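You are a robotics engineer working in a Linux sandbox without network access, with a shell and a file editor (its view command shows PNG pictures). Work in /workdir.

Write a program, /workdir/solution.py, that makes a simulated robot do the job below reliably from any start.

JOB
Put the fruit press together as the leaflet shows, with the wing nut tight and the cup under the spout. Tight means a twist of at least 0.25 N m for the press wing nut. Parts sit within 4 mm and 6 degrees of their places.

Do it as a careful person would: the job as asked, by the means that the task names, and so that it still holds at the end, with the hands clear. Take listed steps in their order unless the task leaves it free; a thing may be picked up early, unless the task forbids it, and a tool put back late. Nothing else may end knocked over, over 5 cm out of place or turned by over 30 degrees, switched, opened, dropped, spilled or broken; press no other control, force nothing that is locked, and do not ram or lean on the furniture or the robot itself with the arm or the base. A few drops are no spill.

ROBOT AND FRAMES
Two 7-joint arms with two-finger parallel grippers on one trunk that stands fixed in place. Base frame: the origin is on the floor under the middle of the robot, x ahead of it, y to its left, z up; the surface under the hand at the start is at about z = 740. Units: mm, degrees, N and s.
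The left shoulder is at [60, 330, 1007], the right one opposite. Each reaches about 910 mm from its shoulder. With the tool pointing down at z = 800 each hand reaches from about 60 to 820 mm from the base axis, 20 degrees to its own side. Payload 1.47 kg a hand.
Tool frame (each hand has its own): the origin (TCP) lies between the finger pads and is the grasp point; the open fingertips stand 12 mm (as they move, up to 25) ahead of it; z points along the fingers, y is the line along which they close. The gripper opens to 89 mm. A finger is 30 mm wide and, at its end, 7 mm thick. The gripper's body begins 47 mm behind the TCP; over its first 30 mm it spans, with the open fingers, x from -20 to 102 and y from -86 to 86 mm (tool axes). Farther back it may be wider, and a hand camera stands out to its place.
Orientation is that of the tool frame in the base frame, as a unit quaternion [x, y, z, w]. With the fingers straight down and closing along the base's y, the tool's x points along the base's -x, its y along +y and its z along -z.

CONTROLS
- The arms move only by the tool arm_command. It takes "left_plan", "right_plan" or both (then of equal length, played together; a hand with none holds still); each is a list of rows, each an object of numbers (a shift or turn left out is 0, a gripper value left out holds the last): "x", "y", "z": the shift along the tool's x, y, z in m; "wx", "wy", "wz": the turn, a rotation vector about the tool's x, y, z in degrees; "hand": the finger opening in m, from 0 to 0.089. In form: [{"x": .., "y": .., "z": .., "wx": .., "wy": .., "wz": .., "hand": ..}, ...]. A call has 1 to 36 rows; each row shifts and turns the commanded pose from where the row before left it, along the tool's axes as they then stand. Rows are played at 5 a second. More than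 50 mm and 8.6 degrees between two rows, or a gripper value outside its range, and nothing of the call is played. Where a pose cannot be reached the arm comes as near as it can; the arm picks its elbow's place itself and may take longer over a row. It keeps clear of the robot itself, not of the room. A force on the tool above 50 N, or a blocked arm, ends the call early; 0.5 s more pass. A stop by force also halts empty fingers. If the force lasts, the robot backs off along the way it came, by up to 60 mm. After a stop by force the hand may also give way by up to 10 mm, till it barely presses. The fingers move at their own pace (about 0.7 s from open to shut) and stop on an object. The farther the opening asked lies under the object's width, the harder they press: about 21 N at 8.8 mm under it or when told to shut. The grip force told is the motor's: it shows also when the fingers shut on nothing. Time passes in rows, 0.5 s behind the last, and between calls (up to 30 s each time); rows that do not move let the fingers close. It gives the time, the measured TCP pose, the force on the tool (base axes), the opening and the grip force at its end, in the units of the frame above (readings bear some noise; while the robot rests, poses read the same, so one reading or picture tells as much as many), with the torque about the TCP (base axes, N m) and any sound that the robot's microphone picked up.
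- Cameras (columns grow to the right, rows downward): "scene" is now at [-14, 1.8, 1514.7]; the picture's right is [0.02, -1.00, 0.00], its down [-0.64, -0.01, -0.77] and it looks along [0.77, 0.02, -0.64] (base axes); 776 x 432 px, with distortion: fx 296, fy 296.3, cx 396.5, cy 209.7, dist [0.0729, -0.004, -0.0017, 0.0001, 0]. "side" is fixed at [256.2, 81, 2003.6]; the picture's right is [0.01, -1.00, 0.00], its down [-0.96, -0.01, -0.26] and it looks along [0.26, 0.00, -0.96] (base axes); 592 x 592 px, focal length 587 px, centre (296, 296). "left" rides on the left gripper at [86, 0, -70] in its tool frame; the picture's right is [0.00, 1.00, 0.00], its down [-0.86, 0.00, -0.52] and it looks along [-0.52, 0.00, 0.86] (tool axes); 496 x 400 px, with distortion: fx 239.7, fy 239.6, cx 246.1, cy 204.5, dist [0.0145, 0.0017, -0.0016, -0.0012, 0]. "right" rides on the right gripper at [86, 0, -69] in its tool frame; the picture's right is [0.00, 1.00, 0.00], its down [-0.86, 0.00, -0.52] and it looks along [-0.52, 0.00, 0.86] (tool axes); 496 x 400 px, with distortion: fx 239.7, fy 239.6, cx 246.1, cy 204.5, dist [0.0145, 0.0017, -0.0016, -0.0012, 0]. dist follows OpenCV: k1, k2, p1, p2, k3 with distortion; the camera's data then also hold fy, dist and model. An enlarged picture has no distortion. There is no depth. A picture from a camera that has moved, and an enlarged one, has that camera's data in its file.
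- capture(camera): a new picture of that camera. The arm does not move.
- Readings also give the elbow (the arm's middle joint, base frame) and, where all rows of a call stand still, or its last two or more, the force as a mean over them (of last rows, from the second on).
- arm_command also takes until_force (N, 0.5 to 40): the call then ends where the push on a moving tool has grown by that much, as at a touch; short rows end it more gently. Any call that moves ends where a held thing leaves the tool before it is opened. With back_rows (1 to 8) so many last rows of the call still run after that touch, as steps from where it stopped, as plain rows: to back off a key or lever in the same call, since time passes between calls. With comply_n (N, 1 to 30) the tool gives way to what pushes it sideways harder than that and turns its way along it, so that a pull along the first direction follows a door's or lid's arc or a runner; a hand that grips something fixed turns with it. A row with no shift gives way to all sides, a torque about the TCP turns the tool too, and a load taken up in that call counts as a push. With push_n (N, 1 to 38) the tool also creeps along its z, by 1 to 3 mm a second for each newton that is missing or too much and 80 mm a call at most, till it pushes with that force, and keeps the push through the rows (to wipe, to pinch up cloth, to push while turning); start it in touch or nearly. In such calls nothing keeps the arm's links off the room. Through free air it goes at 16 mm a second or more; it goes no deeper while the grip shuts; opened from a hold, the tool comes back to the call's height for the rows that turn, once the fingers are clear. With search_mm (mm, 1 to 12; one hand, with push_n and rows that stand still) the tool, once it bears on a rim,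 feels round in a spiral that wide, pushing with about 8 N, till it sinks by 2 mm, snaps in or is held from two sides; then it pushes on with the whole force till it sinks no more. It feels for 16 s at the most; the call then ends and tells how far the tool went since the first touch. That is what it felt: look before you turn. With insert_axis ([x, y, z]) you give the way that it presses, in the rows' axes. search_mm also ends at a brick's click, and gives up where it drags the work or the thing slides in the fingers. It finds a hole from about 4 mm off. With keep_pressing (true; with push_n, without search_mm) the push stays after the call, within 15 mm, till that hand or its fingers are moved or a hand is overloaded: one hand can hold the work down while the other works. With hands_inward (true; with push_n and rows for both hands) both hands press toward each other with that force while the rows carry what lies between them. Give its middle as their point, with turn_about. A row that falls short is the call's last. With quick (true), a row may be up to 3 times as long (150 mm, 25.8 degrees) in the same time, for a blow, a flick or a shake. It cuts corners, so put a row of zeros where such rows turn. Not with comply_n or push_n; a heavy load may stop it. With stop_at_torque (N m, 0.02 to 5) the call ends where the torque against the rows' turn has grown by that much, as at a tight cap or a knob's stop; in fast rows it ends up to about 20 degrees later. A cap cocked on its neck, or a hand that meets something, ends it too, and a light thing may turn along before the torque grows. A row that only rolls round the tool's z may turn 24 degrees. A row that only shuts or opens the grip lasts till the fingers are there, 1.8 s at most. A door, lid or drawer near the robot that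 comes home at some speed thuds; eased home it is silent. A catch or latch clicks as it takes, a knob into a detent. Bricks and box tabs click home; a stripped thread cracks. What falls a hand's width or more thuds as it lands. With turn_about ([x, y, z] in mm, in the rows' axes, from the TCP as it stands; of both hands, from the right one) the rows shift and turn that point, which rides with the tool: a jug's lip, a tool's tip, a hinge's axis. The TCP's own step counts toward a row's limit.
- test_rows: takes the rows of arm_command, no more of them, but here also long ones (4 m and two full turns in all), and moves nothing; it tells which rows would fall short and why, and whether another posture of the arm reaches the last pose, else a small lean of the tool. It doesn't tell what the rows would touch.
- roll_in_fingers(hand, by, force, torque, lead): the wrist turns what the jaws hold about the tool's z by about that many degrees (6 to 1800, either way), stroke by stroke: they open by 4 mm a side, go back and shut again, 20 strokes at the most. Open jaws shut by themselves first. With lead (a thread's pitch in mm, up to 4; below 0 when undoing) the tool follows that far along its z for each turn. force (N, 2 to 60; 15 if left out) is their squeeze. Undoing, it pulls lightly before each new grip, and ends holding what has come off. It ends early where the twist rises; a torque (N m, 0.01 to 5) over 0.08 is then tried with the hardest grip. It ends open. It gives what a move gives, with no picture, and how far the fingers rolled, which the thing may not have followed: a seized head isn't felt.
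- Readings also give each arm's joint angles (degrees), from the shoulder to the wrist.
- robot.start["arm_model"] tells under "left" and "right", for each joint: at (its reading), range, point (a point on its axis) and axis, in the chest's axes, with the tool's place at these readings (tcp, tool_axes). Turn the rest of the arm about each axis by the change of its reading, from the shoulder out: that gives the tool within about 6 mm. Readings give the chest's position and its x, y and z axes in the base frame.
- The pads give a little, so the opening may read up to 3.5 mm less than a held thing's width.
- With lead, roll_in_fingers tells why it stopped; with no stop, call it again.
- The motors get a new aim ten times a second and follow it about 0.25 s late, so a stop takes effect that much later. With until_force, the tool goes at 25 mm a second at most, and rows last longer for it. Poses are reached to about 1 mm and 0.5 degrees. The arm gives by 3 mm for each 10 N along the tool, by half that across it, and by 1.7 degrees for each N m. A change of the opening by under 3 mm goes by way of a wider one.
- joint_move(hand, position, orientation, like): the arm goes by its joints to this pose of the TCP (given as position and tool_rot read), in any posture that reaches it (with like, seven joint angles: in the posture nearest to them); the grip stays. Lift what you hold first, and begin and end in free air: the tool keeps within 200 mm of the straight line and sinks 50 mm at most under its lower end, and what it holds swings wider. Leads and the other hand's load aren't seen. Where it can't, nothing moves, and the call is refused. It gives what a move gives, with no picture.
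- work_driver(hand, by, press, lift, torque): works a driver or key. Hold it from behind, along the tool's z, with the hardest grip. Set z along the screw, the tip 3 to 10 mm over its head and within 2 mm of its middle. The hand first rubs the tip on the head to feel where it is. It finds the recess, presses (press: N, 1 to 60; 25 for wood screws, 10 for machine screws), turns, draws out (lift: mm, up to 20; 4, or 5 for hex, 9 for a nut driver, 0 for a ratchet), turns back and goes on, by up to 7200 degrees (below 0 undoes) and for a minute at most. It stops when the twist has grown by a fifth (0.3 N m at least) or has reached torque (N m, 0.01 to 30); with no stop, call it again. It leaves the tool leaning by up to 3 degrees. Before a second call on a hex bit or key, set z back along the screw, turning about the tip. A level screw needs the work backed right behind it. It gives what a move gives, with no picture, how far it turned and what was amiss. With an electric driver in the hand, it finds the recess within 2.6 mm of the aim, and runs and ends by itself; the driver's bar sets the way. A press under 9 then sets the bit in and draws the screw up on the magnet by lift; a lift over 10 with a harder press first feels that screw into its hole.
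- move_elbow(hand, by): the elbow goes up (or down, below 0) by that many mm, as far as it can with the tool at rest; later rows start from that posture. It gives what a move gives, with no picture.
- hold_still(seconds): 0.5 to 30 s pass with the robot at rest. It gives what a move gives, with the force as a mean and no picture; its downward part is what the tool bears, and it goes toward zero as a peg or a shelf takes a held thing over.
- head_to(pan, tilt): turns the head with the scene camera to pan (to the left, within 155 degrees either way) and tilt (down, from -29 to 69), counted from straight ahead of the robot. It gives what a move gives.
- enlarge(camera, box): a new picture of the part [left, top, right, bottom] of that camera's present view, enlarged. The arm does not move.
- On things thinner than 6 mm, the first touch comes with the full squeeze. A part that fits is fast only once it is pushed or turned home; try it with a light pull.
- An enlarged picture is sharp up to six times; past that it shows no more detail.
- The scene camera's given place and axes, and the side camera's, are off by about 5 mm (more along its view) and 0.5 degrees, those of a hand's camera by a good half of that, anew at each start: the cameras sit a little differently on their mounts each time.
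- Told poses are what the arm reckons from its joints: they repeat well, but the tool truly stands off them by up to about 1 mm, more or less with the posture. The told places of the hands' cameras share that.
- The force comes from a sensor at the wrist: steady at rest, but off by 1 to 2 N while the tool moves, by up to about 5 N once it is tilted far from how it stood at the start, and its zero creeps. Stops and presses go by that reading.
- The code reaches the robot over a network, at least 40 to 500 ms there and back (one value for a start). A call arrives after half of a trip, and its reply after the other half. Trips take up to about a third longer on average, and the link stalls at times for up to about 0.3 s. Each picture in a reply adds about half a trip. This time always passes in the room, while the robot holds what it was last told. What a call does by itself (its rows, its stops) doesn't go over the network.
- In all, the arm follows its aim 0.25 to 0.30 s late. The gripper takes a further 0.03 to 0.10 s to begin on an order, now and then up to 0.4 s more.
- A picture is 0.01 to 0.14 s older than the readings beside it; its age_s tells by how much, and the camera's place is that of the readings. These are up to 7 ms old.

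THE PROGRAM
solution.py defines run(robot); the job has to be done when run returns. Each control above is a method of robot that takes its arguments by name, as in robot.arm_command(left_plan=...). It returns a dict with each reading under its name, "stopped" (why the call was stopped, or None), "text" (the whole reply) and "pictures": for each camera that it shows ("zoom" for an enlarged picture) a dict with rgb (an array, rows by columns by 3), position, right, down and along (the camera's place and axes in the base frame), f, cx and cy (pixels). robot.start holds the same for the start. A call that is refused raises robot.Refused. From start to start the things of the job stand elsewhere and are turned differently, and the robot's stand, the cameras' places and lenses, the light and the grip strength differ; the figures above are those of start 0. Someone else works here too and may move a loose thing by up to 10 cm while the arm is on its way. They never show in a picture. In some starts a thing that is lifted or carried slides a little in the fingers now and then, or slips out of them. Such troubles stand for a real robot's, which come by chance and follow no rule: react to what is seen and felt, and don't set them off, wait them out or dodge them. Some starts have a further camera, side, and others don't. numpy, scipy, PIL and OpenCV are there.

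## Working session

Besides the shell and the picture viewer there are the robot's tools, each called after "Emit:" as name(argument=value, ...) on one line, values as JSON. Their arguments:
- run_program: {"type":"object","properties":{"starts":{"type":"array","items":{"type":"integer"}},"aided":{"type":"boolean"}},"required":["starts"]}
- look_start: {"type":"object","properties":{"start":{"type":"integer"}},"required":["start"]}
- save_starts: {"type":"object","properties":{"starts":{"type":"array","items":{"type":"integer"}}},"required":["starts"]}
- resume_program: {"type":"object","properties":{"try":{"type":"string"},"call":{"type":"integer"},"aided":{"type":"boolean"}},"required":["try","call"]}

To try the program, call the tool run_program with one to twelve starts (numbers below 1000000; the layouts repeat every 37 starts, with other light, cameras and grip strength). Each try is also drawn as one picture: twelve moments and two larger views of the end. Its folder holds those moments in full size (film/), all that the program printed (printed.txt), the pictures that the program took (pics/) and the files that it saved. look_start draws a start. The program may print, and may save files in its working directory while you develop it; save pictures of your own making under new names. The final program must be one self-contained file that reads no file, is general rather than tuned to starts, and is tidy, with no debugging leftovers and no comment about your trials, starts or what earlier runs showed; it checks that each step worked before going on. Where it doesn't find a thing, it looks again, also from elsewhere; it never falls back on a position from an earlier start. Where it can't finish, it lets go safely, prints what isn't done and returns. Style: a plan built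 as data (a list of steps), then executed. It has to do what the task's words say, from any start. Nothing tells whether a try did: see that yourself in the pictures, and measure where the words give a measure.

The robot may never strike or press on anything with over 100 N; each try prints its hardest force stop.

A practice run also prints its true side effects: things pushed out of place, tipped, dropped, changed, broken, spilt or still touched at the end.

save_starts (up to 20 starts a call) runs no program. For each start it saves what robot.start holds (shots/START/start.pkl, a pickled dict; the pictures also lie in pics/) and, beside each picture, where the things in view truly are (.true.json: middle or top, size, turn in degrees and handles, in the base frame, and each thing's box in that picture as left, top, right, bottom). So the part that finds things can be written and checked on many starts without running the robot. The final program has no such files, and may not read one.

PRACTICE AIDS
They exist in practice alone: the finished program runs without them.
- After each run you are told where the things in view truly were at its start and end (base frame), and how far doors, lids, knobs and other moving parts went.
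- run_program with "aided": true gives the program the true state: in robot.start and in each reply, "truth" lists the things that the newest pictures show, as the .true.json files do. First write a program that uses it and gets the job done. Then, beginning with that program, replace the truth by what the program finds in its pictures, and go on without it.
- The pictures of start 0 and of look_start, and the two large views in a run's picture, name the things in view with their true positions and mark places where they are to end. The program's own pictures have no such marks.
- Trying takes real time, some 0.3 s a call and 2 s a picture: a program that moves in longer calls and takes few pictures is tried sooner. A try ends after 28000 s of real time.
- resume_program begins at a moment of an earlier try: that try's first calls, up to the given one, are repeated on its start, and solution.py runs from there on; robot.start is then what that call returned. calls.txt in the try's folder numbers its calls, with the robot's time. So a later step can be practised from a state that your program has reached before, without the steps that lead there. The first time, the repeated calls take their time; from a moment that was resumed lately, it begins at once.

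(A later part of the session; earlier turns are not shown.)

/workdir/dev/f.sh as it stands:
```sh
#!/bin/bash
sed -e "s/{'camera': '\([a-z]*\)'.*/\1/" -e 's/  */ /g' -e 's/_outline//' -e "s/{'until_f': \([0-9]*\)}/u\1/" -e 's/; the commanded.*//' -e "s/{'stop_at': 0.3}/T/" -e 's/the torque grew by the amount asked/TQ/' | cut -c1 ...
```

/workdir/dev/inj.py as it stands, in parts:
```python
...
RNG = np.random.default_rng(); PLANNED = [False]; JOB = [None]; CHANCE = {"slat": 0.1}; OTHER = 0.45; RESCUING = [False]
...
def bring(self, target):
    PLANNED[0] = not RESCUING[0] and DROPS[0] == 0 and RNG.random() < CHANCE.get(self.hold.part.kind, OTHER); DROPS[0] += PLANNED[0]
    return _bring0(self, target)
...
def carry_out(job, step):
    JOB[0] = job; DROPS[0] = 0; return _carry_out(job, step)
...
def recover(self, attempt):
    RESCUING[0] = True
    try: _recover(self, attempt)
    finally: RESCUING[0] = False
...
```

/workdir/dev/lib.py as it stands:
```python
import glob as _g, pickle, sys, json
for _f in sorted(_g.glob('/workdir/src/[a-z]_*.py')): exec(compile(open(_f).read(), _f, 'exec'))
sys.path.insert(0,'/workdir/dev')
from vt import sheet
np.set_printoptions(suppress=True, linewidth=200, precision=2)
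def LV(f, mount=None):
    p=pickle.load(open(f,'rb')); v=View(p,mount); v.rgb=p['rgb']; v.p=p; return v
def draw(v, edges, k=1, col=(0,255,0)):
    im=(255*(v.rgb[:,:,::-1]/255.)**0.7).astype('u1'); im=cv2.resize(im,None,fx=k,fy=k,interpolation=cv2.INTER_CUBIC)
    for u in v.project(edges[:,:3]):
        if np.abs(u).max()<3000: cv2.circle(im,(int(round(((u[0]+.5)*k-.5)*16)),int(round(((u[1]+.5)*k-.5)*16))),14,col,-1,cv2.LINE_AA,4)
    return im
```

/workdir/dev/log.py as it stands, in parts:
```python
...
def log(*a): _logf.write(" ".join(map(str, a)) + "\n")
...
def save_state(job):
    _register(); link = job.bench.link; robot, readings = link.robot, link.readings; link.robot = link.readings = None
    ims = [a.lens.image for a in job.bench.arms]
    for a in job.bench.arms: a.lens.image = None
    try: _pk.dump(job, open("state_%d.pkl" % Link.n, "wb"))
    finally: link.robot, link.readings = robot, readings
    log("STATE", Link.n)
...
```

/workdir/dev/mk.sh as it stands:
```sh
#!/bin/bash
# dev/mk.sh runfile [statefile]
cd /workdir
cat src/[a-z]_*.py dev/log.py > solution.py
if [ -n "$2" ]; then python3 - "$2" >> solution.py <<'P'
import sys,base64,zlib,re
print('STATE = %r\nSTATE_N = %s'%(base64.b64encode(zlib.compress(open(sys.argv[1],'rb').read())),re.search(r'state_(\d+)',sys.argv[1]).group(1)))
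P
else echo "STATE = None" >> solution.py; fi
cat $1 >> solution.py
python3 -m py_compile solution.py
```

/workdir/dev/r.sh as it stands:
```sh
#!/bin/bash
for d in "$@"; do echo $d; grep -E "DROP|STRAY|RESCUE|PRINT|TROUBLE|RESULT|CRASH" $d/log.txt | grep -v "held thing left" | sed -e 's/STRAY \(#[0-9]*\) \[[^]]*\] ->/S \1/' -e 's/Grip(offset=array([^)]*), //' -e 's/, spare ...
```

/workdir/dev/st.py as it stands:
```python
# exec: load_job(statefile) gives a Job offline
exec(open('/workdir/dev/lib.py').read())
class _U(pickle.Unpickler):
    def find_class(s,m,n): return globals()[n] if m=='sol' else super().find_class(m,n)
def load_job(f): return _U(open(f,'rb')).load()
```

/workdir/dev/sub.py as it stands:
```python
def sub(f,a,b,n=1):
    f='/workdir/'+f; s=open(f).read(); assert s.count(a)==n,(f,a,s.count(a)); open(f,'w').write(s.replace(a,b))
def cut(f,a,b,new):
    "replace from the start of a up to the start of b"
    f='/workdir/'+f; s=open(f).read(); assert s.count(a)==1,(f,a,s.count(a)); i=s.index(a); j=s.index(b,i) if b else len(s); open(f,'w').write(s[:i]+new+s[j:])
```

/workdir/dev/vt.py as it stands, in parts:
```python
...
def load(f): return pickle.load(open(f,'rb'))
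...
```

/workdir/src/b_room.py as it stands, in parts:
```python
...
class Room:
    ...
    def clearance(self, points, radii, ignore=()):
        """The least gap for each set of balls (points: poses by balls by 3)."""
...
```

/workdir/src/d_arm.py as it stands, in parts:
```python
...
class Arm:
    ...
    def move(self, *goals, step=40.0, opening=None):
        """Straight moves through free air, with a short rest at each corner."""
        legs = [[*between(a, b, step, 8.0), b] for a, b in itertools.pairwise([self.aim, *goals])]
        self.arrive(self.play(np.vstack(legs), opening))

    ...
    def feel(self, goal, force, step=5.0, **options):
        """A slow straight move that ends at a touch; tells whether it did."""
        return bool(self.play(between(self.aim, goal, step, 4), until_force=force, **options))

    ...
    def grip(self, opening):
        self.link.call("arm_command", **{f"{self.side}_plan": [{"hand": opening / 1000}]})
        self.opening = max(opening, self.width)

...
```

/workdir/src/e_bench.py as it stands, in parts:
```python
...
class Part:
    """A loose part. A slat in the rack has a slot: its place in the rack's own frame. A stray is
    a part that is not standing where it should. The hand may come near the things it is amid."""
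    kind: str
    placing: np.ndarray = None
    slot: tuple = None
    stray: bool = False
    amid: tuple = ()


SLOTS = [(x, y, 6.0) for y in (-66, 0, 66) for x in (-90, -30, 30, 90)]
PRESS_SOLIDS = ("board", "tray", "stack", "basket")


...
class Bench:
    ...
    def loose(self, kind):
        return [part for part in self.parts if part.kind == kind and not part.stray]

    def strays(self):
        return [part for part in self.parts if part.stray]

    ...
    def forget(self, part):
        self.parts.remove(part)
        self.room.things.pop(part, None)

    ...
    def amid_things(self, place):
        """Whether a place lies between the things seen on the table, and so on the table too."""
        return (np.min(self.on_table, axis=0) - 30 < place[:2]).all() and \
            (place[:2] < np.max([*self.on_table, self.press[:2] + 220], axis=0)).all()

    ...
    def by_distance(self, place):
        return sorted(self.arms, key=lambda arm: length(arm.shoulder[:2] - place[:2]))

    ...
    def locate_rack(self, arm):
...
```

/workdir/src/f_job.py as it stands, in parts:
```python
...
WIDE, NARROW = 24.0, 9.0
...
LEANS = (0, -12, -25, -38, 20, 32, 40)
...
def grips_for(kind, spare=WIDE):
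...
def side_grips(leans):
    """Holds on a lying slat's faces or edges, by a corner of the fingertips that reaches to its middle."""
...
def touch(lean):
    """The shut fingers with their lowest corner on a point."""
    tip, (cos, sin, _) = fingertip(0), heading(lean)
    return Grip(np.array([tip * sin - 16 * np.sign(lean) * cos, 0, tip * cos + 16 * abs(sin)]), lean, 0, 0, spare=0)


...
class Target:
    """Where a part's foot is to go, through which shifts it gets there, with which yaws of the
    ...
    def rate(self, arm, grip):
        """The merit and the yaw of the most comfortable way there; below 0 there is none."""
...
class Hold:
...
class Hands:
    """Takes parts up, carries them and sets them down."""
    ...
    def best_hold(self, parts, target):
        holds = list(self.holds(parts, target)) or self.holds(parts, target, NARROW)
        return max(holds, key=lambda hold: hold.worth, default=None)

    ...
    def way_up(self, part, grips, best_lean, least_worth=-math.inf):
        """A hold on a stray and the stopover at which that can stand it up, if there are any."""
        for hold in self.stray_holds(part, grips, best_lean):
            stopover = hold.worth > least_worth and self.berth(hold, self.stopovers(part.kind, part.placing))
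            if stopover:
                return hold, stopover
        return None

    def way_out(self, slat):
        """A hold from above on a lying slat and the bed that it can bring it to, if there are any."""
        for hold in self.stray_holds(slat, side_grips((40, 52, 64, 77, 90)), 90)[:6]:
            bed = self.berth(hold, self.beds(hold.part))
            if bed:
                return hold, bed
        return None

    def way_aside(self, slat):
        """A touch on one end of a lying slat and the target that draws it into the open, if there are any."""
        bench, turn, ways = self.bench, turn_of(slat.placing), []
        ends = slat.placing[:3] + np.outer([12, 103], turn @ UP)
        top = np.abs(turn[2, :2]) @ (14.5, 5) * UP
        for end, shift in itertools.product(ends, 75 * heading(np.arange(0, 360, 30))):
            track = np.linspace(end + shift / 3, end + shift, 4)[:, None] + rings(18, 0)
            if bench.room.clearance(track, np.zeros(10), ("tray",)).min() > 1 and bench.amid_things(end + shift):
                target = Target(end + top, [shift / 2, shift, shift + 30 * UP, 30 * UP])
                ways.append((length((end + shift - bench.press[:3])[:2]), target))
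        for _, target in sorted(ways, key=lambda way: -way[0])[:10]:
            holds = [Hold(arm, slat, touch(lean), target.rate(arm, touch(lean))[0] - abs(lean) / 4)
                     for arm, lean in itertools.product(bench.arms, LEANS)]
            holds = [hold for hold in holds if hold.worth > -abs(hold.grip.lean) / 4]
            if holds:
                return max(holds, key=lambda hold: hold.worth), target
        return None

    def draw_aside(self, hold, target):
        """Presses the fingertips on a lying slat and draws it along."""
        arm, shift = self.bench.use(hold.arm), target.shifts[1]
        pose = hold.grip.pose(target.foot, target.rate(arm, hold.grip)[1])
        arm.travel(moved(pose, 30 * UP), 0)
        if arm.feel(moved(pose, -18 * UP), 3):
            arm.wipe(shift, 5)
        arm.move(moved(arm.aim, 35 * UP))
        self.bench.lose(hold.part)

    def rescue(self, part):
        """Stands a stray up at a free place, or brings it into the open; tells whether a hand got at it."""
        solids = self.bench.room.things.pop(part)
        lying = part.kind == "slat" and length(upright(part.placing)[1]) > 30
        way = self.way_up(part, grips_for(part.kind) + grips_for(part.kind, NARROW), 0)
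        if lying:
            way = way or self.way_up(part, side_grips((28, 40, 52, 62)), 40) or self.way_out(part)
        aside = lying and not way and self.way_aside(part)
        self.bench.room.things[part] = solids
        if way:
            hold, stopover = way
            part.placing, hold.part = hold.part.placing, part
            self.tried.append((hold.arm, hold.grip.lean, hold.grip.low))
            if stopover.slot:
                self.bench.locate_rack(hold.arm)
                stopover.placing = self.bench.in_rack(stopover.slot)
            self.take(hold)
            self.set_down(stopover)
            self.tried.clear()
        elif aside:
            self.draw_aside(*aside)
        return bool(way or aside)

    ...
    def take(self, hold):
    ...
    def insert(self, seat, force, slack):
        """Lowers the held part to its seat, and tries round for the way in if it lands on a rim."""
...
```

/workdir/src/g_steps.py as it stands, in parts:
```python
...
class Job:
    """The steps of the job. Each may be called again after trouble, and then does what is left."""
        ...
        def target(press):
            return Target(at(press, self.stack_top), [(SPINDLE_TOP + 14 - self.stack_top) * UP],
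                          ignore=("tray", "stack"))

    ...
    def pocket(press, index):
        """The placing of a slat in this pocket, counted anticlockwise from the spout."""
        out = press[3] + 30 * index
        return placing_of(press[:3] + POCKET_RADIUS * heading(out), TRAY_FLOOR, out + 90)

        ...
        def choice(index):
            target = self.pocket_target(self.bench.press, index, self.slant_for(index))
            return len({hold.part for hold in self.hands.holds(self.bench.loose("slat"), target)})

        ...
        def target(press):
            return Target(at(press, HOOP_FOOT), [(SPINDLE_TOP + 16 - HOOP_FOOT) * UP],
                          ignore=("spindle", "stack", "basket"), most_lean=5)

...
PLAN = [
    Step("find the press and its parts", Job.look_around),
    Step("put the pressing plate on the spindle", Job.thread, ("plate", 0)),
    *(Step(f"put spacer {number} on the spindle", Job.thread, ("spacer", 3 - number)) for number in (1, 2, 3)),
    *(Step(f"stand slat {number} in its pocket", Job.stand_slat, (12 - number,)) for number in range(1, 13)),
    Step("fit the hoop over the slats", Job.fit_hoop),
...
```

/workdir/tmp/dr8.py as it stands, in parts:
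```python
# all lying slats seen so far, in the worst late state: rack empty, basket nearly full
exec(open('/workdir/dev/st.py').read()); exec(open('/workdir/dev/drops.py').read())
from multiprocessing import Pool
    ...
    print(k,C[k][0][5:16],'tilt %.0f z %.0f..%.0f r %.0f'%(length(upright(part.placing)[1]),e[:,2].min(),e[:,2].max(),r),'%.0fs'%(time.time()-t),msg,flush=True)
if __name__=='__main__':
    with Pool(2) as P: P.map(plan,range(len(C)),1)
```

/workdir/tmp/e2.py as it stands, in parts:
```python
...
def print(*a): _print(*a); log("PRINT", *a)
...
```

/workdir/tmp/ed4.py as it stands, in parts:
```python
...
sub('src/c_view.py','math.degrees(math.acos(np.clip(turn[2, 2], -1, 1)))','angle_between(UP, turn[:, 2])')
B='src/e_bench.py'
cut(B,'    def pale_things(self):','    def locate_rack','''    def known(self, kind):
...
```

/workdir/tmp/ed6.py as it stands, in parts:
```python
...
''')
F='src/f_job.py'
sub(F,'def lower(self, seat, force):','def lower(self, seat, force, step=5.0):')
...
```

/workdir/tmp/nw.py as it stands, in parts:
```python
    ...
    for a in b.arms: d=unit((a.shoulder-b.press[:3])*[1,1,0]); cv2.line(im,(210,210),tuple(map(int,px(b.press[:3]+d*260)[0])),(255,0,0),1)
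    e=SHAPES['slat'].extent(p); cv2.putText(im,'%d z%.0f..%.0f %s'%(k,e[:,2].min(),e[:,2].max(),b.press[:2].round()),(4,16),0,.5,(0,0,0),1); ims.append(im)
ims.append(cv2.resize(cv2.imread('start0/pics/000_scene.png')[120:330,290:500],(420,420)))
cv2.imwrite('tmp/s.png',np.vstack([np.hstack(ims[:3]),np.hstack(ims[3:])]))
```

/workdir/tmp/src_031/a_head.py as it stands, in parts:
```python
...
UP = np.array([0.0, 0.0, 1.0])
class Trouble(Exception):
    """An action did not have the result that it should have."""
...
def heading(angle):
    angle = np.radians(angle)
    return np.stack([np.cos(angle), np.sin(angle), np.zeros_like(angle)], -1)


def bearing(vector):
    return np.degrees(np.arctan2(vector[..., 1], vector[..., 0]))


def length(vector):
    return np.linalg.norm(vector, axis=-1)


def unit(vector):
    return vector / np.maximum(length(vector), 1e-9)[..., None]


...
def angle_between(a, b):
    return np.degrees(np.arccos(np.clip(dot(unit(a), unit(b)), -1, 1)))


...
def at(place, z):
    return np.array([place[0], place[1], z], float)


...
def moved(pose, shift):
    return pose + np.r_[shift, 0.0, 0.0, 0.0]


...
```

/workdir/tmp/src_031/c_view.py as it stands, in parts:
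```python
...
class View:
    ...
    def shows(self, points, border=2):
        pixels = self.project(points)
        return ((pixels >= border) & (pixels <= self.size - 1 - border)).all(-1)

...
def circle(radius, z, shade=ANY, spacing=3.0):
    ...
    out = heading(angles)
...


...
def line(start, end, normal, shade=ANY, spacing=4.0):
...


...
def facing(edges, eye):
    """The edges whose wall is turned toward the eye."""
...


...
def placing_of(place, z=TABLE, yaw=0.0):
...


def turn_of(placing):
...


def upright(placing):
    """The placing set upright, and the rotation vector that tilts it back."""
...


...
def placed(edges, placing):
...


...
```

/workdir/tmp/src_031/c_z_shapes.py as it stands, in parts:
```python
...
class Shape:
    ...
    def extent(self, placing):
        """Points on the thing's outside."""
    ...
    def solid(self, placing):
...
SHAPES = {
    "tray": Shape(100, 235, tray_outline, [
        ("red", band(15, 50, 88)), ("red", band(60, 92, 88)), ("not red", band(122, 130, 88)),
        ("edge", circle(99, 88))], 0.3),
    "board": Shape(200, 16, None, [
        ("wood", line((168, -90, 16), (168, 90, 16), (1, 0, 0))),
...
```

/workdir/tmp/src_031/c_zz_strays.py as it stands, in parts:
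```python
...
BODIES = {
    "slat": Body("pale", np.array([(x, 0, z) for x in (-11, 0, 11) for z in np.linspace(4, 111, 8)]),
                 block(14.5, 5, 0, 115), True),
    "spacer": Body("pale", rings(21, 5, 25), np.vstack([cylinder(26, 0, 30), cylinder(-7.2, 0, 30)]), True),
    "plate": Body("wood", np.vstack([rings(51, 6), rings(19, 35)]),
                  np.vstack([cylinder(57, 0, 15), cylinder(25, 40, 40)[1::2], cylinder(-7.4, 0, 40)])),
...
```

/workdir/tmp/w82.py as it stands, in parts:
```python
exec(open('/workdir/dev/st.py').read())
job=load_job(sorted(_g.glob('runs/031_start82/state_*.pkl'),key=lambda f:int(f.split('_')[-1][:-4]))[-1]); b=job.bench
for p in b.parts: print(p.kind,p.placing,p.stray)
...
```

```bash
cd /workdir && python3 - <<'E'
import sys; sys.path.insert(0,'dev')
from sub import *
cut('src/f_job.py','''    def way_aside(self, slat):''','''    def draw_aside(self''','''    def way_for(self, part):
        """A hold on a stray and the stopover or bed that it can bring it to, if there are any."""
        way = self.way_up(part, grips_for(part.kind) + grips_for(part.kind, NARROW), 0)
        if not way and part.lying_slat:
            return self.way_up(part, side_grips((28, 40, 52, 62)), 40) or self.way_out(part)
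        return way

    def way_aside(self, slat):
        """A touch on a lying slat and the target that draws it to where it can be taken up, if there are any."""
        bench, turn = self.bench, turn_of(slat.placing)
        points = slat.placing[:3] + BODIES["slat"].inside @ turn.T
        tops = slat.placing[:3] + np.outer([58, 30, 85, 10, 105], turn @ UP) + np.abs(turn[2, :2]) @ (14.5, 5) * UP
        outward = bearing(points.mean(0) - bench.press[:3])
        for distance, angle in itertools.product((50, 85, 130), (0, 30, -30, 60, -60, 90, -90, 120, -120)):
            shift = distance * heading(outward + angle)
            track = np.linspace(points + shift / 4, points + shift, 6)
            if bench.room.clearance(track, np.zeros(len(points)), ("tray",)).min() < 1 or \\
                    not bench.amid_things(track[-1].mean(0)):
                continue
            targets = [Target(top, [shift / 2, shift, shift + 30 * UP, 30 * UP]) for top in tops]
            touches = ((Hold(arm, slat, touch(lean)), target) for target in targets for lean in LEANS
                       for arm in bench.by_distance(target.foot) if target.rate(arm, touch(lean))[0] > 4)
            way = next(touches, None)
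            if way and self.way_for(replace(slat, placing=moved(slat.placing, 0.8 * shift))):
                return way
        return None

''')
cut('src/f_job.py','''        lying = part.kind == "slat" and length''','''        self.bench.room.things[part] = solids''','''        way = self.way_for(part)
        aside = not way and part.lying_slat and self.way_aside(part)
''')
sub('src/e_bench.py','''    amid: tuple = ()
''','''    amid: tuple = ()

    @property
    def lying_slat(self):
        return self.kind == "slat" and length(upright(self.placing)[1]) > 30
''')
E
python3 tmp/dr8.py 2>&1 | sort -n | grep -E "DRAG|NO WAY|Error"
```

```text
0 024_start38 tilt 89 z 739..750 r 140 2s left lean -25 w 0 low 0 worth 0 ->  DRAG [ 2. 50.  0.]
6 024_start53 tilt 82 z 739..772 r 137 2s left lean 0 w 0 low 0 worth 0 ->  DRAG [-25.  43.   0.]
13 029_start74 tilt 90 z 756..767 r 111 14s NO WAY
21 030_start80 tilt 89 z 756..768 r 110 2s right lean -12 w 0 low 0 worth 0 ->  DRAG [ 34. -36.   0.]
24 030_start89 tilt 90 z 741..752 r 142 10s right lean -25 w 0 low 0 worth 0 ->  DRAG [-128.   20.    0.]
```

```bash
cd /workdir && cat > dev/res2.py <<'E'
# practice: parts dropped into their places; slats toppled beside the tray
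CHANCE["slat"] = 0.0; OTHER = 0.0; WANT = [False]
_insert = Hands.insert
def insert(self, seat, force, slack):
    if not WANT[0]: return _insert(self, seat, force, slack)
    WANT[0] = False; arm = self.hold.arm; slat = self.hold.part.kind == "slat"
    arm.feel(moved(arm.aim, (-16 if slat else -22) * UP), 5); arm.grip(self.hold.grip.width + 8); log("DROP", self.hold.part.kind, arm.aim[:3].round())
    arm.move(moved(arm.aim, 25 * UP)); raise Trouble("dropped")
Hands.insert = insert
_aside = Hands.draw_aside
def draw_aside(self, hold, target):
    log("   RESCUE drag", hold.arm.side, hold.grip.lean, target.foot.round(), target.shifts[1].round()); _aside(self, hold, target)
Hands.draw_aside = draw_aside
def topple(job):
    b = job.bench
    for _ in range(40):
        a = RNG.uniform(0, 360); foot = at(b.press[:3] + RNG.uniform(112, 125) * heading(a), 770); way = RNG.choice([-1, 1])
        foot -= 45 * way * heading(a + 90)
        t = Target(foot, [60 * UP], a + np.array([0, 180]), tilt=-22 * way * heading(a), most_lean=13)
        if b.room.clearance(foot[None, None], np.array([16.0]), ("table", "board"))[0] < 1: continue
        hold = job.hands.best_hold(b.loose("slat"), t)
        if hold: break
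    job.hands.take(hold); seat = job.hands.bring(t); hold.arm.feel(seat, 4); hold.arm.grip(30); log("DROP slat", foot.round()); hold.arm.move(moved(hold.arm.aim, 40 * UP))
def run(robot):
    job = JOB[0] = Job(robot); carry_out(job, PLAN[0])
    for k in FIRST:
        WANT[0] = k != 3; log("==", PLAN[k].name); log("RESULT", carry_out(job, PLAN[k]))
    job.bench.locate_rack(job.bench.by_distance(job.bench.rack)[0])
    job.room.things["basket"] = [SHAPES["slat"].solid(job.pocket(job.bench.press, i)) for i in range(12)]; job.empty_pockets = []
    for n in range(ROUNDS):
        log("== round", n)
        try: topple(job)
        except Trouble as t: log("TROUBLE", t)
        for k in range(2):
            try: job.recover(1)
            except Trouble as t: log("TROUBLE", t); continue
            except Exception as e: log("CRASH", _tb.format_exc()); return
            break
        log("RESULT strays", len(job.bench.strays()), "loose", len(job.bench.loose("slat"))); save_state(job)
ROUNDS = 5; FIRST = (1, 2, 3, 4, 5)
E
cat dev/e.py dev/inj.py dev/res2.py > tmp/e2.py && dev/mk.sh tmp/e2.py
```

```text
(no output)
```

Emit:
run_program(starts=[74,77], aided=true)

```text
start 74: the program ran to its end; ended at 1173 s after 422 calls; force stops 0; side effects: none; picture: runs/032_start74/film.png
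truly, at the start (base frame, mm): fruit press base middle [618.0, 132.0, 857.0], turned -90.0 degrees; press slat middle [518.0, 534.0, 803.0], turned -89.0 degrees; press slat middle [520.0, 474.0, 803.0], turned -89.0 degrees; press slat middle [521.0, 414.0, 803.0], turned -89.0 degrees; press slat middle [522.0, 354.0, 803.0], turned -89.0 degrees; press slat middle [584.0, 535.0, 803.0], turned -89.0 degrees; press slat middle [585.0, 475.0, 803.0], turned -89.0 degrees; press slat middle [587.0, 415.0, 803.0], turned -89.0 degrees; press slat middle [588.0, 355.0, 803.0], turned -89.0 degrees; press slat middle [650.0, 537.0, 803.0], turned -89.0 degrees; press slat middle [651.0, 477.0, 803.0], turned -89.0 degrees; press slat middle [653.0, 417.0, 803.0], turned -89.0 degrees; press slat middle [654.0, 357.0, 803.0], turned -89.0 degrees; pressing plate middle [476.0, -228.0, 760.0], turned -169.0 degrees; spacer block middle [479.0, -104.0, 755.0], turned 136.0 degrees; spacer block middle [446.0, 150.0, 755.0], turned 164.0 degrees
truly, at the end (base frame, mm): fruit press base middle [618.0, 132.0, 857.0], turned -90.0 degrees; press slat middle [470.0, -96.0, 797.0], turned 165.0 degrees; press slat middle [591.0, -53.0, 797.0], turned 34.0 degrees; press slat middle [720.0, 105.0, 761.0], turned 132.0 degrees; press slat middle [618.0, 99.0, 873.0], turned 180.0 degrees; press slat middle [584.0, 535.0, 803.0], turned -89.0 degrees; press slat middle [585.0, 475.0, 803.0], turned -89.0 degrees; press slat middle [587.0, 415.0, 803.0], turned -89.0 degrees; press slat middle [671.0, -133.0, 797.0], turned -180.0 degrees; press slat middle [650.0, 537.0, 803.0], turned -89.0 degrees; press slat middle [651.0, 477.0, 803.0], turned -89.0 degrees; press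 slat middle [653.0, 417.0, 803.0], turned -89.0 degrees; press slat middle [654.0, 357.0, 803.0], turned -89.0 degrees; pressing plate middle [618.0, 170.0, 836.0], turned 91.0 degrees; spacer block middle [618.0, 169.0, 901.0], turned 156.0 degrees; spacer block middle [618.0, 169.0, 871.0], turned -172.0 degrees
put the pressing plate on the spindle: dropped
put spacer 1 on the spindle: dropped
put spacer 3 on the spindle: dropped
stand slat 1 in its pocket: dropped

start 77: the program ran to its end; ended at 1724 s after 639 calls; force stops 0; side effects: none; picture: runs/032_start77/film.png
truly, at the start (base frame, mm): fruit press base middle [449.0, 78.0, 857.0], turned -91.0 degrees; press slat middle [466.0, 453.0, 803.0], turned -89.0 degrees; press slat middle [467.0, 393.0, 803.0], turned -89.0 degrees; press slat middle [468.0, 333.0, 803.0], turned -89.0 degrees; press slat middle [470.0, 273.0, 803.0], turned -89.0 degrees; press slat middle [532.0, 455.0, 803.0], turned -89.0 degrees; press slat middle [533.0, 395.0, 803.0], turned -89.0 degrees; press slat middle [534.0, 335.0, 803.0], turned -89.0 degrees; press slat middle [536.0, 275.0, 803.0], turned -89.0 degrees; press slat middle [598.0, 456.0, 803.0], turned -89.0 degrees; press slat middle [599.0, 396.0, 803.0], turned -89.0 degrees; press slat middle [600.0, 336.0, 803.0], turned -89.0 degrees; press slat middle [602.0, 276.0, 803.0], turned -89.0 degrees; pressing plate middle [348.0, -361.0, 760.0], turned -86.0 degrees; spacer block middle [479.0, -144.0, 755.0], turned 70.0 degrees; spacer block middle [379.0, -131.0, 755.0], turned -54.0 degrees
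truly, at the end (base frame, mm): fruit press base middle [449.0, 78.0, 857.0], turned -91.0 degrees; press slat middle [383.0, 241.0, 745.0], turned -83.0 degrees; press slat middle [320.0, 117.0, 745.0], turned 7.0 degrees; press slat middle [448.0, 46.0, 873.0], turned -1.0 degrees; press slat middle [496.0, -4.0, 797.0], turned -91.0 degrees; press slat middle [532.0, 455.0, 803.0], turned -89.0 degrees; press slat middle [435.0, 231.0, 759.0], turned 76.0 degrees; press slat middle [390.0, 13.0, 761.0], turned -131.0 degrees; press slat middle [536.0, 275.0, 803.0], turned -89.0 degrees; press slat middle [598.0, 456.0, 803.0], turned -89.0 degrees; press slat middle [599.0, 396.0, 803.0], turned -89.0 degrees; press slat middle [600.0, 336.0, 803.0], turned -89.0 degrees; press slat middle [602.0, 276.0, 803.0], turned -89.0 degrees; pressing plate middle [449.0, 115.0, 836.0], turned -115.0 degrees; spacer block middle [450.0, 115.0, 901.0], turned 180.0 degrees; spacer block middle [449.0, 115.0, 871.0], turned 113.0 degrees
put the pressing plate on the spindle: dropped
put spacer 1 on the spindle: dropped
put spacer 3 on the spindle: dropped
stand slat 1 in its pocket: dropped
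```

```bash
cd /workdir; dev/r.sh runs/032*
```

```text
runs/032_start74
DROP plate [ 619 164 1012.]
PRINT put the pressing plate on the spindle: dropped
 S #67 [617 169 816 -78 -0 -0.1] 0.85 tilt 0 | truth pressing plate [-1 -0 0.6] 0
 RESCUE left lean=40, width=50, low=17, skew=0 worth -26
RESULT True
DROP spacer [617 164 997.]
PRINT put spacer 1 on the spindle: dropped
 S #104 [618 168 856 21 -0 0 ] 0.90 tilt 1 | truth spacer block [-0 -0 0 ] 0
 RESCUE left lean=40, width=52, low=4, skew=0 worth -16
RESULT True
RESULT True
DROP spacer [620 170 998.]
PRINT put spacer 3 on the spindle: dropped
 S #158 [617 168 915 -86 0 -0 ] 0.97 tilt 0 | truth spacer block [-0 -0 29.9] 0
 RESCUE left lean=0, width=52, low=4, skew=0 worth 12
RESULT True
DROP slat [618 99 956.]
PRINT stand slat 1 in its pocket: dropped
 S #189 [617 98 815 -0 -0 -0.2] 0.88 tilt 0 | [-0 -0 -0.5] 0
RESULT True
DROP slat [656 295 770.]
 S #226 [623 301 745 -88 -0 89.8] 0.98 tilt 90 | [-0 -0 0.7] 90
 RESCUE drag left -25 [539 299 751.] [-49 7 0.]
 S #243 [579 308 746 -88 1 90 ] 0.92 tilt 90 | [-0 -0 1.1] 90
 RESCUE right lean=40, width=29, low=83, skew=90 worth -7
RESULT strays 0 loose 11
DROP slat [668 52 770.]
 S #283 [759 147 766 -42 14 90.2] 0.74 tilt 90 | [-1 -0 5.2] 90
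RESULT strays 1 loose 10
DROP slat [591 290 770.]
 S #303 [681 63 764 -42 10 -90.1] 0.75 tilt 90 | [-1 -0 3 ] 90
 S #315 [447 279 753 98 33 90.2] 0.89 tilt 90 | [-0 0 1.6] 90
 RESCUE right lean=52, width=29, low=78, skew=90 worth -9
RESULT strays 1 loose 10
DROP slat [496 175 770.]
 S #351 [759 147 763 -42 8 89.8] 0.74 tilt 90 | [-1 -0 2.9] 90
 S #363 [ 527 60 767 -148 14 99.8] 0.96 tilt 99 | [-1 -0 1.1] 81
 RESCUE right lean=62, width=29, low=82, skew=90 worth -26
RESULT strays 1 loose 10
DROP slat [718 255 770.]
 S #398 [762 142 762 -48 3 90 ] 0.80 tilt 90 | [-1 -0 1.8] 90
 S #410 [ 794 145 744 -162 -0 89.7] 0.98 tilt 90 | [-1 -0 0.1] 90
 RESCUE left lean=40, width=29, low=61, skew=90 worth -8
RESULT strays 1 loose 10
runs/032_start77
DROP plate [ 454 112 1012.]
PRINT put the pressing plate on the spindle: dropped
 S #65 [448 116 816 137 -0 0.1] 0.80 tilt 0 | truth pressing plate [-0 -0 0.1] 0
 RESCUE left lean=40, width=50, low=17, skew=0 worth -20
RESULT True
DROP spacer [447 120 998.]
PRINT put spacer 1 on the spindle: dropped
 S #107 [449 115 856 80 0 -0.2] 0.87 tilt 1 | truth spacer block [-0 -0 -0 ] 0
 RESCUE left lean=40, width=52, low=4, skew=0 worth -11
RESULT True
RESULT True
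DROP spacer [449 115 994.]
PRINT put spacer 3 on the spindle: dropped
 S #160 [448 114 915 6 -0 -0.1] 0.92 tilt 0 | truth spacer block [-1 -0 29.7] 0
 RESCUE left lean=0, width=52, low=4, skew=0 worth 17
RESULT True
DROP slat [449 45 956.]
PRINT stand slat 1 in its pocket: dropped
 S #191 [448 45 814 -0 -0 0 ] 0.97 tilt 0 | [-0 -0 -0.8] 0
RESULT True
DROP slat [339 61 770.]
 S #230 [312 174 745 7 -1 89.9] 0.83 tilt 90 | [-0 0 0.4] 90
RESULT strays 1 loose 10
DROP slat [498 -1 770.]
 S #250 [312 174 745 7 1 89.6] 0.85 tilt 90 | [-0 0 1.2] 90
 S #265 [539 -3 758 -90 -0 46.7] 0.88 tilt 47 | [1 0 1.3] 48
 RESCUE drag right -25 [497 -3 802.] [ 19 -46 0.]
TROUBLE the right hand has no clear way to [ 495 -7 861 -120 -25 0.]
 S #277 [312 174 745 7 -0 89.8] 0.89 tilt 90 | [-0 0 1.1] 90
 S #286 [539 -3 758 -90 -0 46.9] 0.90 tilt 47 | [1 0 0.3] 48
 RESCUE drag right -25 [498 -3 801.] [ 19 -46 0.]
TROUBLE the right hand has no clear way to [ 495 -7 860 -120 -25 0.]
RESULT strays 2 loose 9
DROP slat [334 179 770.]
 S #311 [312 174 745 7 1 89.3] 0.91 tilt 89 | [-0 0 1.2] 90
 S #320 [539 -4 758 -90 -0 46.9] 0.87 tilt 47 | [1 0 0.5] 48
 S #338 [439 247 745 -83 0 89.9] 0.92 tilt 90 | [-0 -0 0.5] 90
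 RESCUE drag right -25 [497 -4 802.] [ 19 -46 0.]
TROUBLE the right hand has no clear way to [ 495 -7 861 -120 -25 0.]
 S #352 [311 174 745 7 1 89.4] 0.88 tilt 89 | [-0 0 0.8] 90
 S #361 [539 -4 758 -90 -0 46.8] 0.90 tilt 47 | [1 0 0.8] 48
 S #371 [439 247 744 -83 -0 89.9] 0.96 tilt 90 | [-0 -0 -0.1] 90
 RESCUE drag right -25 [497 -4 802.] [ 19 -46 0.]
TROUBLE the right hand has no clear way to [ 495 -7 861 -120 -25 0.]
RESULT strays 3 loose 8
DROP slat [339 57 770.]
 S #398 [311 174 744 7 1 89.3] 0.89 tilt 89 | [-0 0 0.4] 90
 S #407 [539 -4 759 -90 -0 46.7] 0.88 tilt 47 | [1 0 1.4] 48
 S #417 [439 247 745 -83 -0 90.2] 0.93 tilt 90 | [-0 -0 0.7] 90
 S #429 [ 432 -24 760 -130 1 89.7] 0.95 tilt 90 | [-0 0 -0.2] 90
 RESCUE drag right -25 [497 -3 802.] [ 19 -46 0.]
TROUBLE the right hand has no clear way to [ 495 -7 862 -120 -25 0.]
 S #443 [311 174 746 7 1 89.4] 0.86 tilt 89 | [-0 0 1.6] 90
 S #452 [539 -3 758 -90 -0 46.8] 0.89 tilt 47 | [1 0 0.5] 48
 S #462 [325 234 746 -83 0 -90.3] 0.89 tilt 90 | [-0 -0 1.2] 90
 S #468 [ 432 -24 761 -130 0 89.7] 0.90 tilt 90 | [-0 0 0.4] 90
 RESCUE drag right -25 [497 -3 802.] [ 19 -46 0.]
TROUBLE the right hand has no clear way to [ 495 -7 861 -120 -25 0.]
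RESULT strays 4 loose 7
DROP slat [521 224 770.]
 S #494 [311 174 745 7 1 89.5] 0.88 tilt 89 | [-0 0 0.9] 90
 S #503 [540 -4 757 -90 0 47.2] 0.94 tilt 47 | [ 2 0 -0.9] 48
 S #513 [439 247 746 -83 -0 90.1] 0.70 tilt 90 | [-0 -0 0.9] 90
 S #519 [ 432 -24 761 -130 0 89.6] 0.96 tilt 90 | [-0 0 0.4] 90
 S #531 [379 243 765 77 36 90.1] 0.55 tilt 90 | [0 0 6.5] 92
 S #537 [ 419 233 751 -133 -36 -40.2] 0.42 tilt 52 | [29 -4 28.1] 92
 S #543 [487 220 814 -69 67 123.3] 0.27 tilt 102 | [-2 -0 43 ] 92
 S #561 [437 248 762 -14 42 -22.4] 0.28 tilt 47 | [-57 -14 -1.1] 0
 S #567 [530 299 867 -60 10 129.2] 0.27 tilt 128 | [-47 7 28.8] 0
 S #591 [378 243 758 76 9 88 ] 0.82 tilt 88 | [-0 -0 1.2] 92
 RESCUE drag right -25 [498 -4 800.] [ 19 -46 0.]
TROUBLE the right hand has no clear way to [ 496 -7 859 -120 -25 0.]
 S #605 [312 174 745 7 0 90 ] 0.86 tilt 90 | [-0 0 0.4] 90
 S #614 [539 -4 758 -90 -0 46.7] 0.90 tilt 47 | [1 0 0.9] 48
 S #624 [325 233 745 -83 0 -90 ] 0.71 tilt 90 | [-0 -0 0.4] 90
 S #630 [ 432 -24 760 -130 1 89.7] 0.94 tilt 90 | [-0 0 -0.1] 90
 S #636 [378 243 757 76 9 87.6] 0.81 tilt 88 | [-0 -0 1 ] 92
 RESCUE drag right -25 [497 -4 802.] [ 19 -46 0.]
TROUBLE the right hand has no clear way to [ 495 -7 861 -120 -25 0.]
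RESULT strays 5 loose 6
```

```bash
cd /workdir && cat > tmp/hard.py <<'E'
# hard lying slats: (state file, placing); each is tried alone
exec(open('/workdir/dev/st.py').read())
import time,os
def last(d): return sorted(_g.glob(d+'/state_*.pkl'),key=lambda f:int(f.split('_')[-1][:-4]))[-1]
def cases():
    C=[]
    for d in ('runs/032_start74','runs/032_start77'):
        job=load_job(last(d))
        C+=[(last(d),p.placing) for p in job.bench.strays()]
    return C
def setup(f,p):
    job=load_job(f); b=job.bench; H=job.hands; H.blocked=[]; H.tried=[]
    for q in b.strays(): b.forget(q)
    return job,b,H,Part('slat',p,stray=True)
def picture(b,p):
    im=np.full((420,420,3),255,'u1')
    def px(q): q=np.atleast_2d(q)[:,:2]-b.press[:2]; return np.c_[210-q[:,1]*0.75,210-q[:,0]*0.75].astype(np.int32)
    g=np.stack(np.meshgrid(np.arange(420),np.arange(420)),-1).reshape(-1,2); W=np.c_[b.press[0]+(210-g[:,1])/.75,b.press[1]+(210-g[:,0])/.75,np.full(len(g),741)]
    for name,col in (('board',(150,190,220)),('rack',(100,150,190)),('tray',(90,90,230)),('basket',(0,200,200)),('leaflet',(200,200,200)),('robot',(0,0,0))):
        for s in b.room.things[name]: im[(s.distance(W)<0).reshape(420,420)]=col
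    for q in b.parts:
        if q in b.room.things: im[(b.room.things[q][0].distance(W)<0).reshape(420,420)]=(90,90,90)
    cv2.fillConvexPoly(im,cv2.convexHull(px(SHAPES['slat'].extent(p))),(0,160,0))
    for a in b.arms: d=unit((a.shoulder-b.press[:3])*[1,1,0]); cv2.line(im,(210,210),tuple(map(int,px(b.press[:3]+d*260)[0])),(255,0,0),1)
    e=SHAPES['slat'].extent(p); cv2.putText(im,'z%.0f..%.0f %s'%(e[:,2].min(),e[:,2].max(),b.press[:2].round()),(4,16),0,.5,(0,0,0),1); return im
if __name__=='__main__':
    ims=[]
    for f,p in cases():
        job,b,H,slat=setup(f,p); ims.append(picture(b,p)); turn=turn_of(p); out=[]
        points = p[:3] + BODIES["slat"].inside @ turn.T
        tops = p[:3] + np.outer([58, 30, 85, 10, 105], turn @ UP) + np.abs(turn[2, :2]) @ (14.5, 5) * UP
        outward = bearing(points.mean(0) - b.press[:3])
        for distance, angle in itertools.product((50, 85, 130), (0, 30, -30, 60, -60, 90, -90, 120, -120)):
            shift = distance * heading(outward + angle); track = np.linspace(points + shift / 4, points + shift, 6)
            if b.room.clearance(track, np.zeros(len(points)), ("tray",)).min() < 1: out.append('T'); continue
            if not b.amid_things(track[-1].mean(0)): out.append('E'); continue
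            targets = [Target(top, [shift / 2, shift, shift + 30 * UP, 30 * UP]) for top in tops]
            ok=any(t.rate(a,touch(l))[0]>4 for t in targets for l in LEANS for a in b.arms)
            out.append('h' if not ok else 'OK' if H.way_for(replace(slat, placing=moved(p, 0.8 * shift))) else 'w')
        print(f[5:16],p.round(),np.min(b.on_table,0).round(),' '.join(out),flush=True)
    while len(ims)%3: ims.append(ims[0]*0)
    cv2.imwrite('tmp/s.png',np.vstack([np.hstack(ims[k:k+3]) for k in range(0,len(ims),3)]))
E
time python3 tmp/hard.py
```

```text
032_start74 [676.  67. 763. -49.   3. -90.] [ 431. -334.] h h h h h h h T h T T h T h h h T h T T T T h T h T h
032_start77 [327.  61. 745.   8.   1. -90.] [ 283. -361.] T T T T T T w T T T T T T T T w T T T T T T T T T T T
032_start77 [539.  -4. 759. -91.  -0.  47.] [ 283. -361.] OK OK OK OK OK OK OK w OK OK OK OK OK OK OK OK T OK OK OK OK OK OK OK OK T OK
032_start77 [326. 234. 745. -83.   0. -90.] [ 283. -361.] T T T OK T T T T T T T T OK T T T T T T T T OK T T T T T
032_start77 [ 433.  -24.  761. -131.    1.   90.] [ 283. -361.] h h h h h h h T h h h h h h h T T T h h h h h h T T T
032_start77 [379. 243. 758.  76.  10.  88.] [ 283. -361.] T T T T T OK T T h T T T T T OK T T T T T T T T OK T T T
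real	3m2.134s
user	3m1.894s
sys	0m0.508s
```

View /workdir/tmp/s.png

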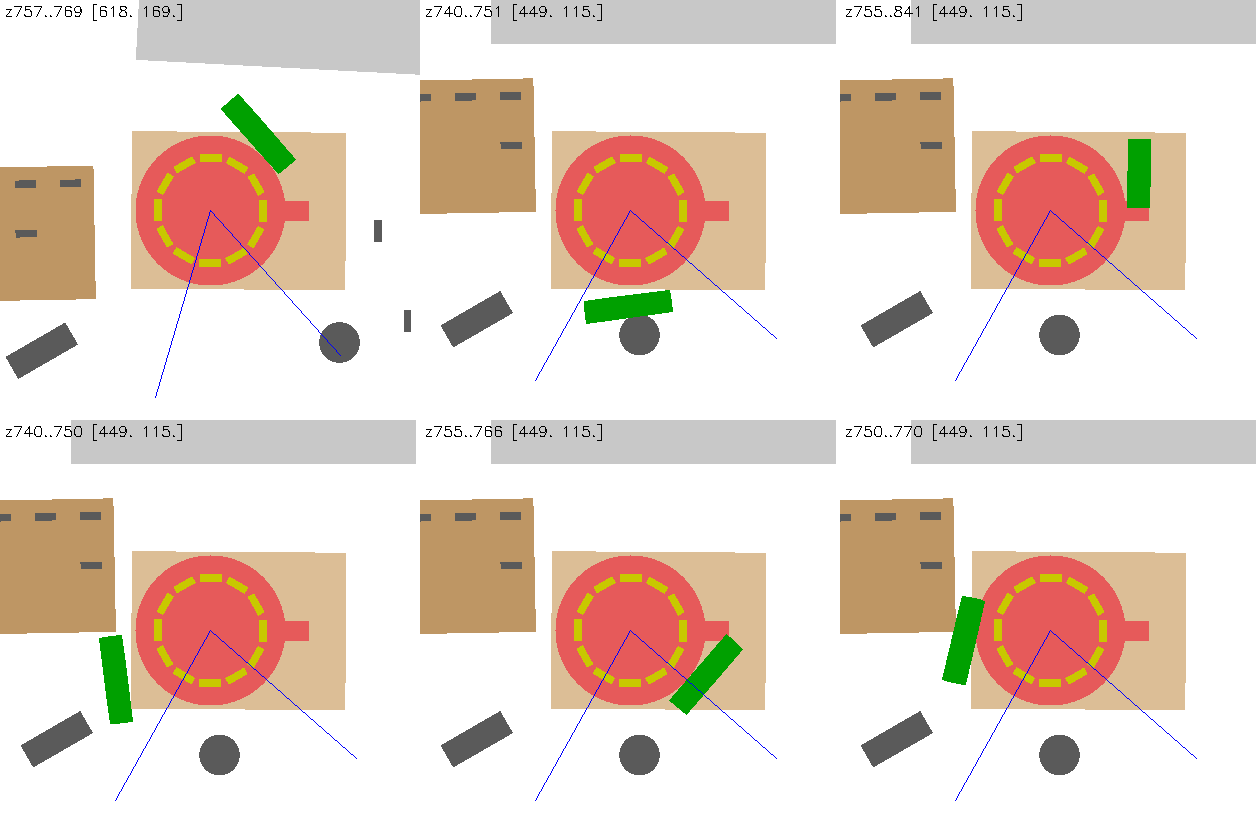

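```bash
cd /workdir && cat > tmp/leg.py <<'E'
exec(open('/workdir/dev/st.py').read())
import re
d='runs/032_start77'; job=load_job(sorted(_g.glob(d+'/state_*'))[0]); b=job.bench; R=[]
for f in sorted(_g.glob(d+'/p*.pkl')):
    p=pickle.load(open(f,'rb'))
    if p['cam']=='scene': continue
    arm=[a for a in b.arms if a.side==p['cam']][0]; v=LV(f,arm.mount); c=at(b.press,780); e=v.eye-c
    if v.shows(c+85*unit(e*[1,1,0])[None],40)[0]: R.append((angle_between(e,UP),f,v))
R.sort(key=lambda r:-r[0]); ims=[]
for a,f,v in R[:12:3]:
    E=np.vstack([circle(100,828),circle(100,806),circle(88,756)]); E=placed(E,placing_of(b.press,0)); E=facing(E,v.eye)
    im=draw(v,E[::2],1.3); cv2.putText(im,'%s %.0f'%(f[-7:-4],a),(4,16),0,.5,(0,255,0),1); ims.append(cv2.resize(im,(645,520)))
cv2.imwrite('tmp/s.png',np.vstack([np.hstack(ims[:2]),np.hstack(ims[2:4])]))
E
python3 tmp/leg.py
```

```text
(no output)
```

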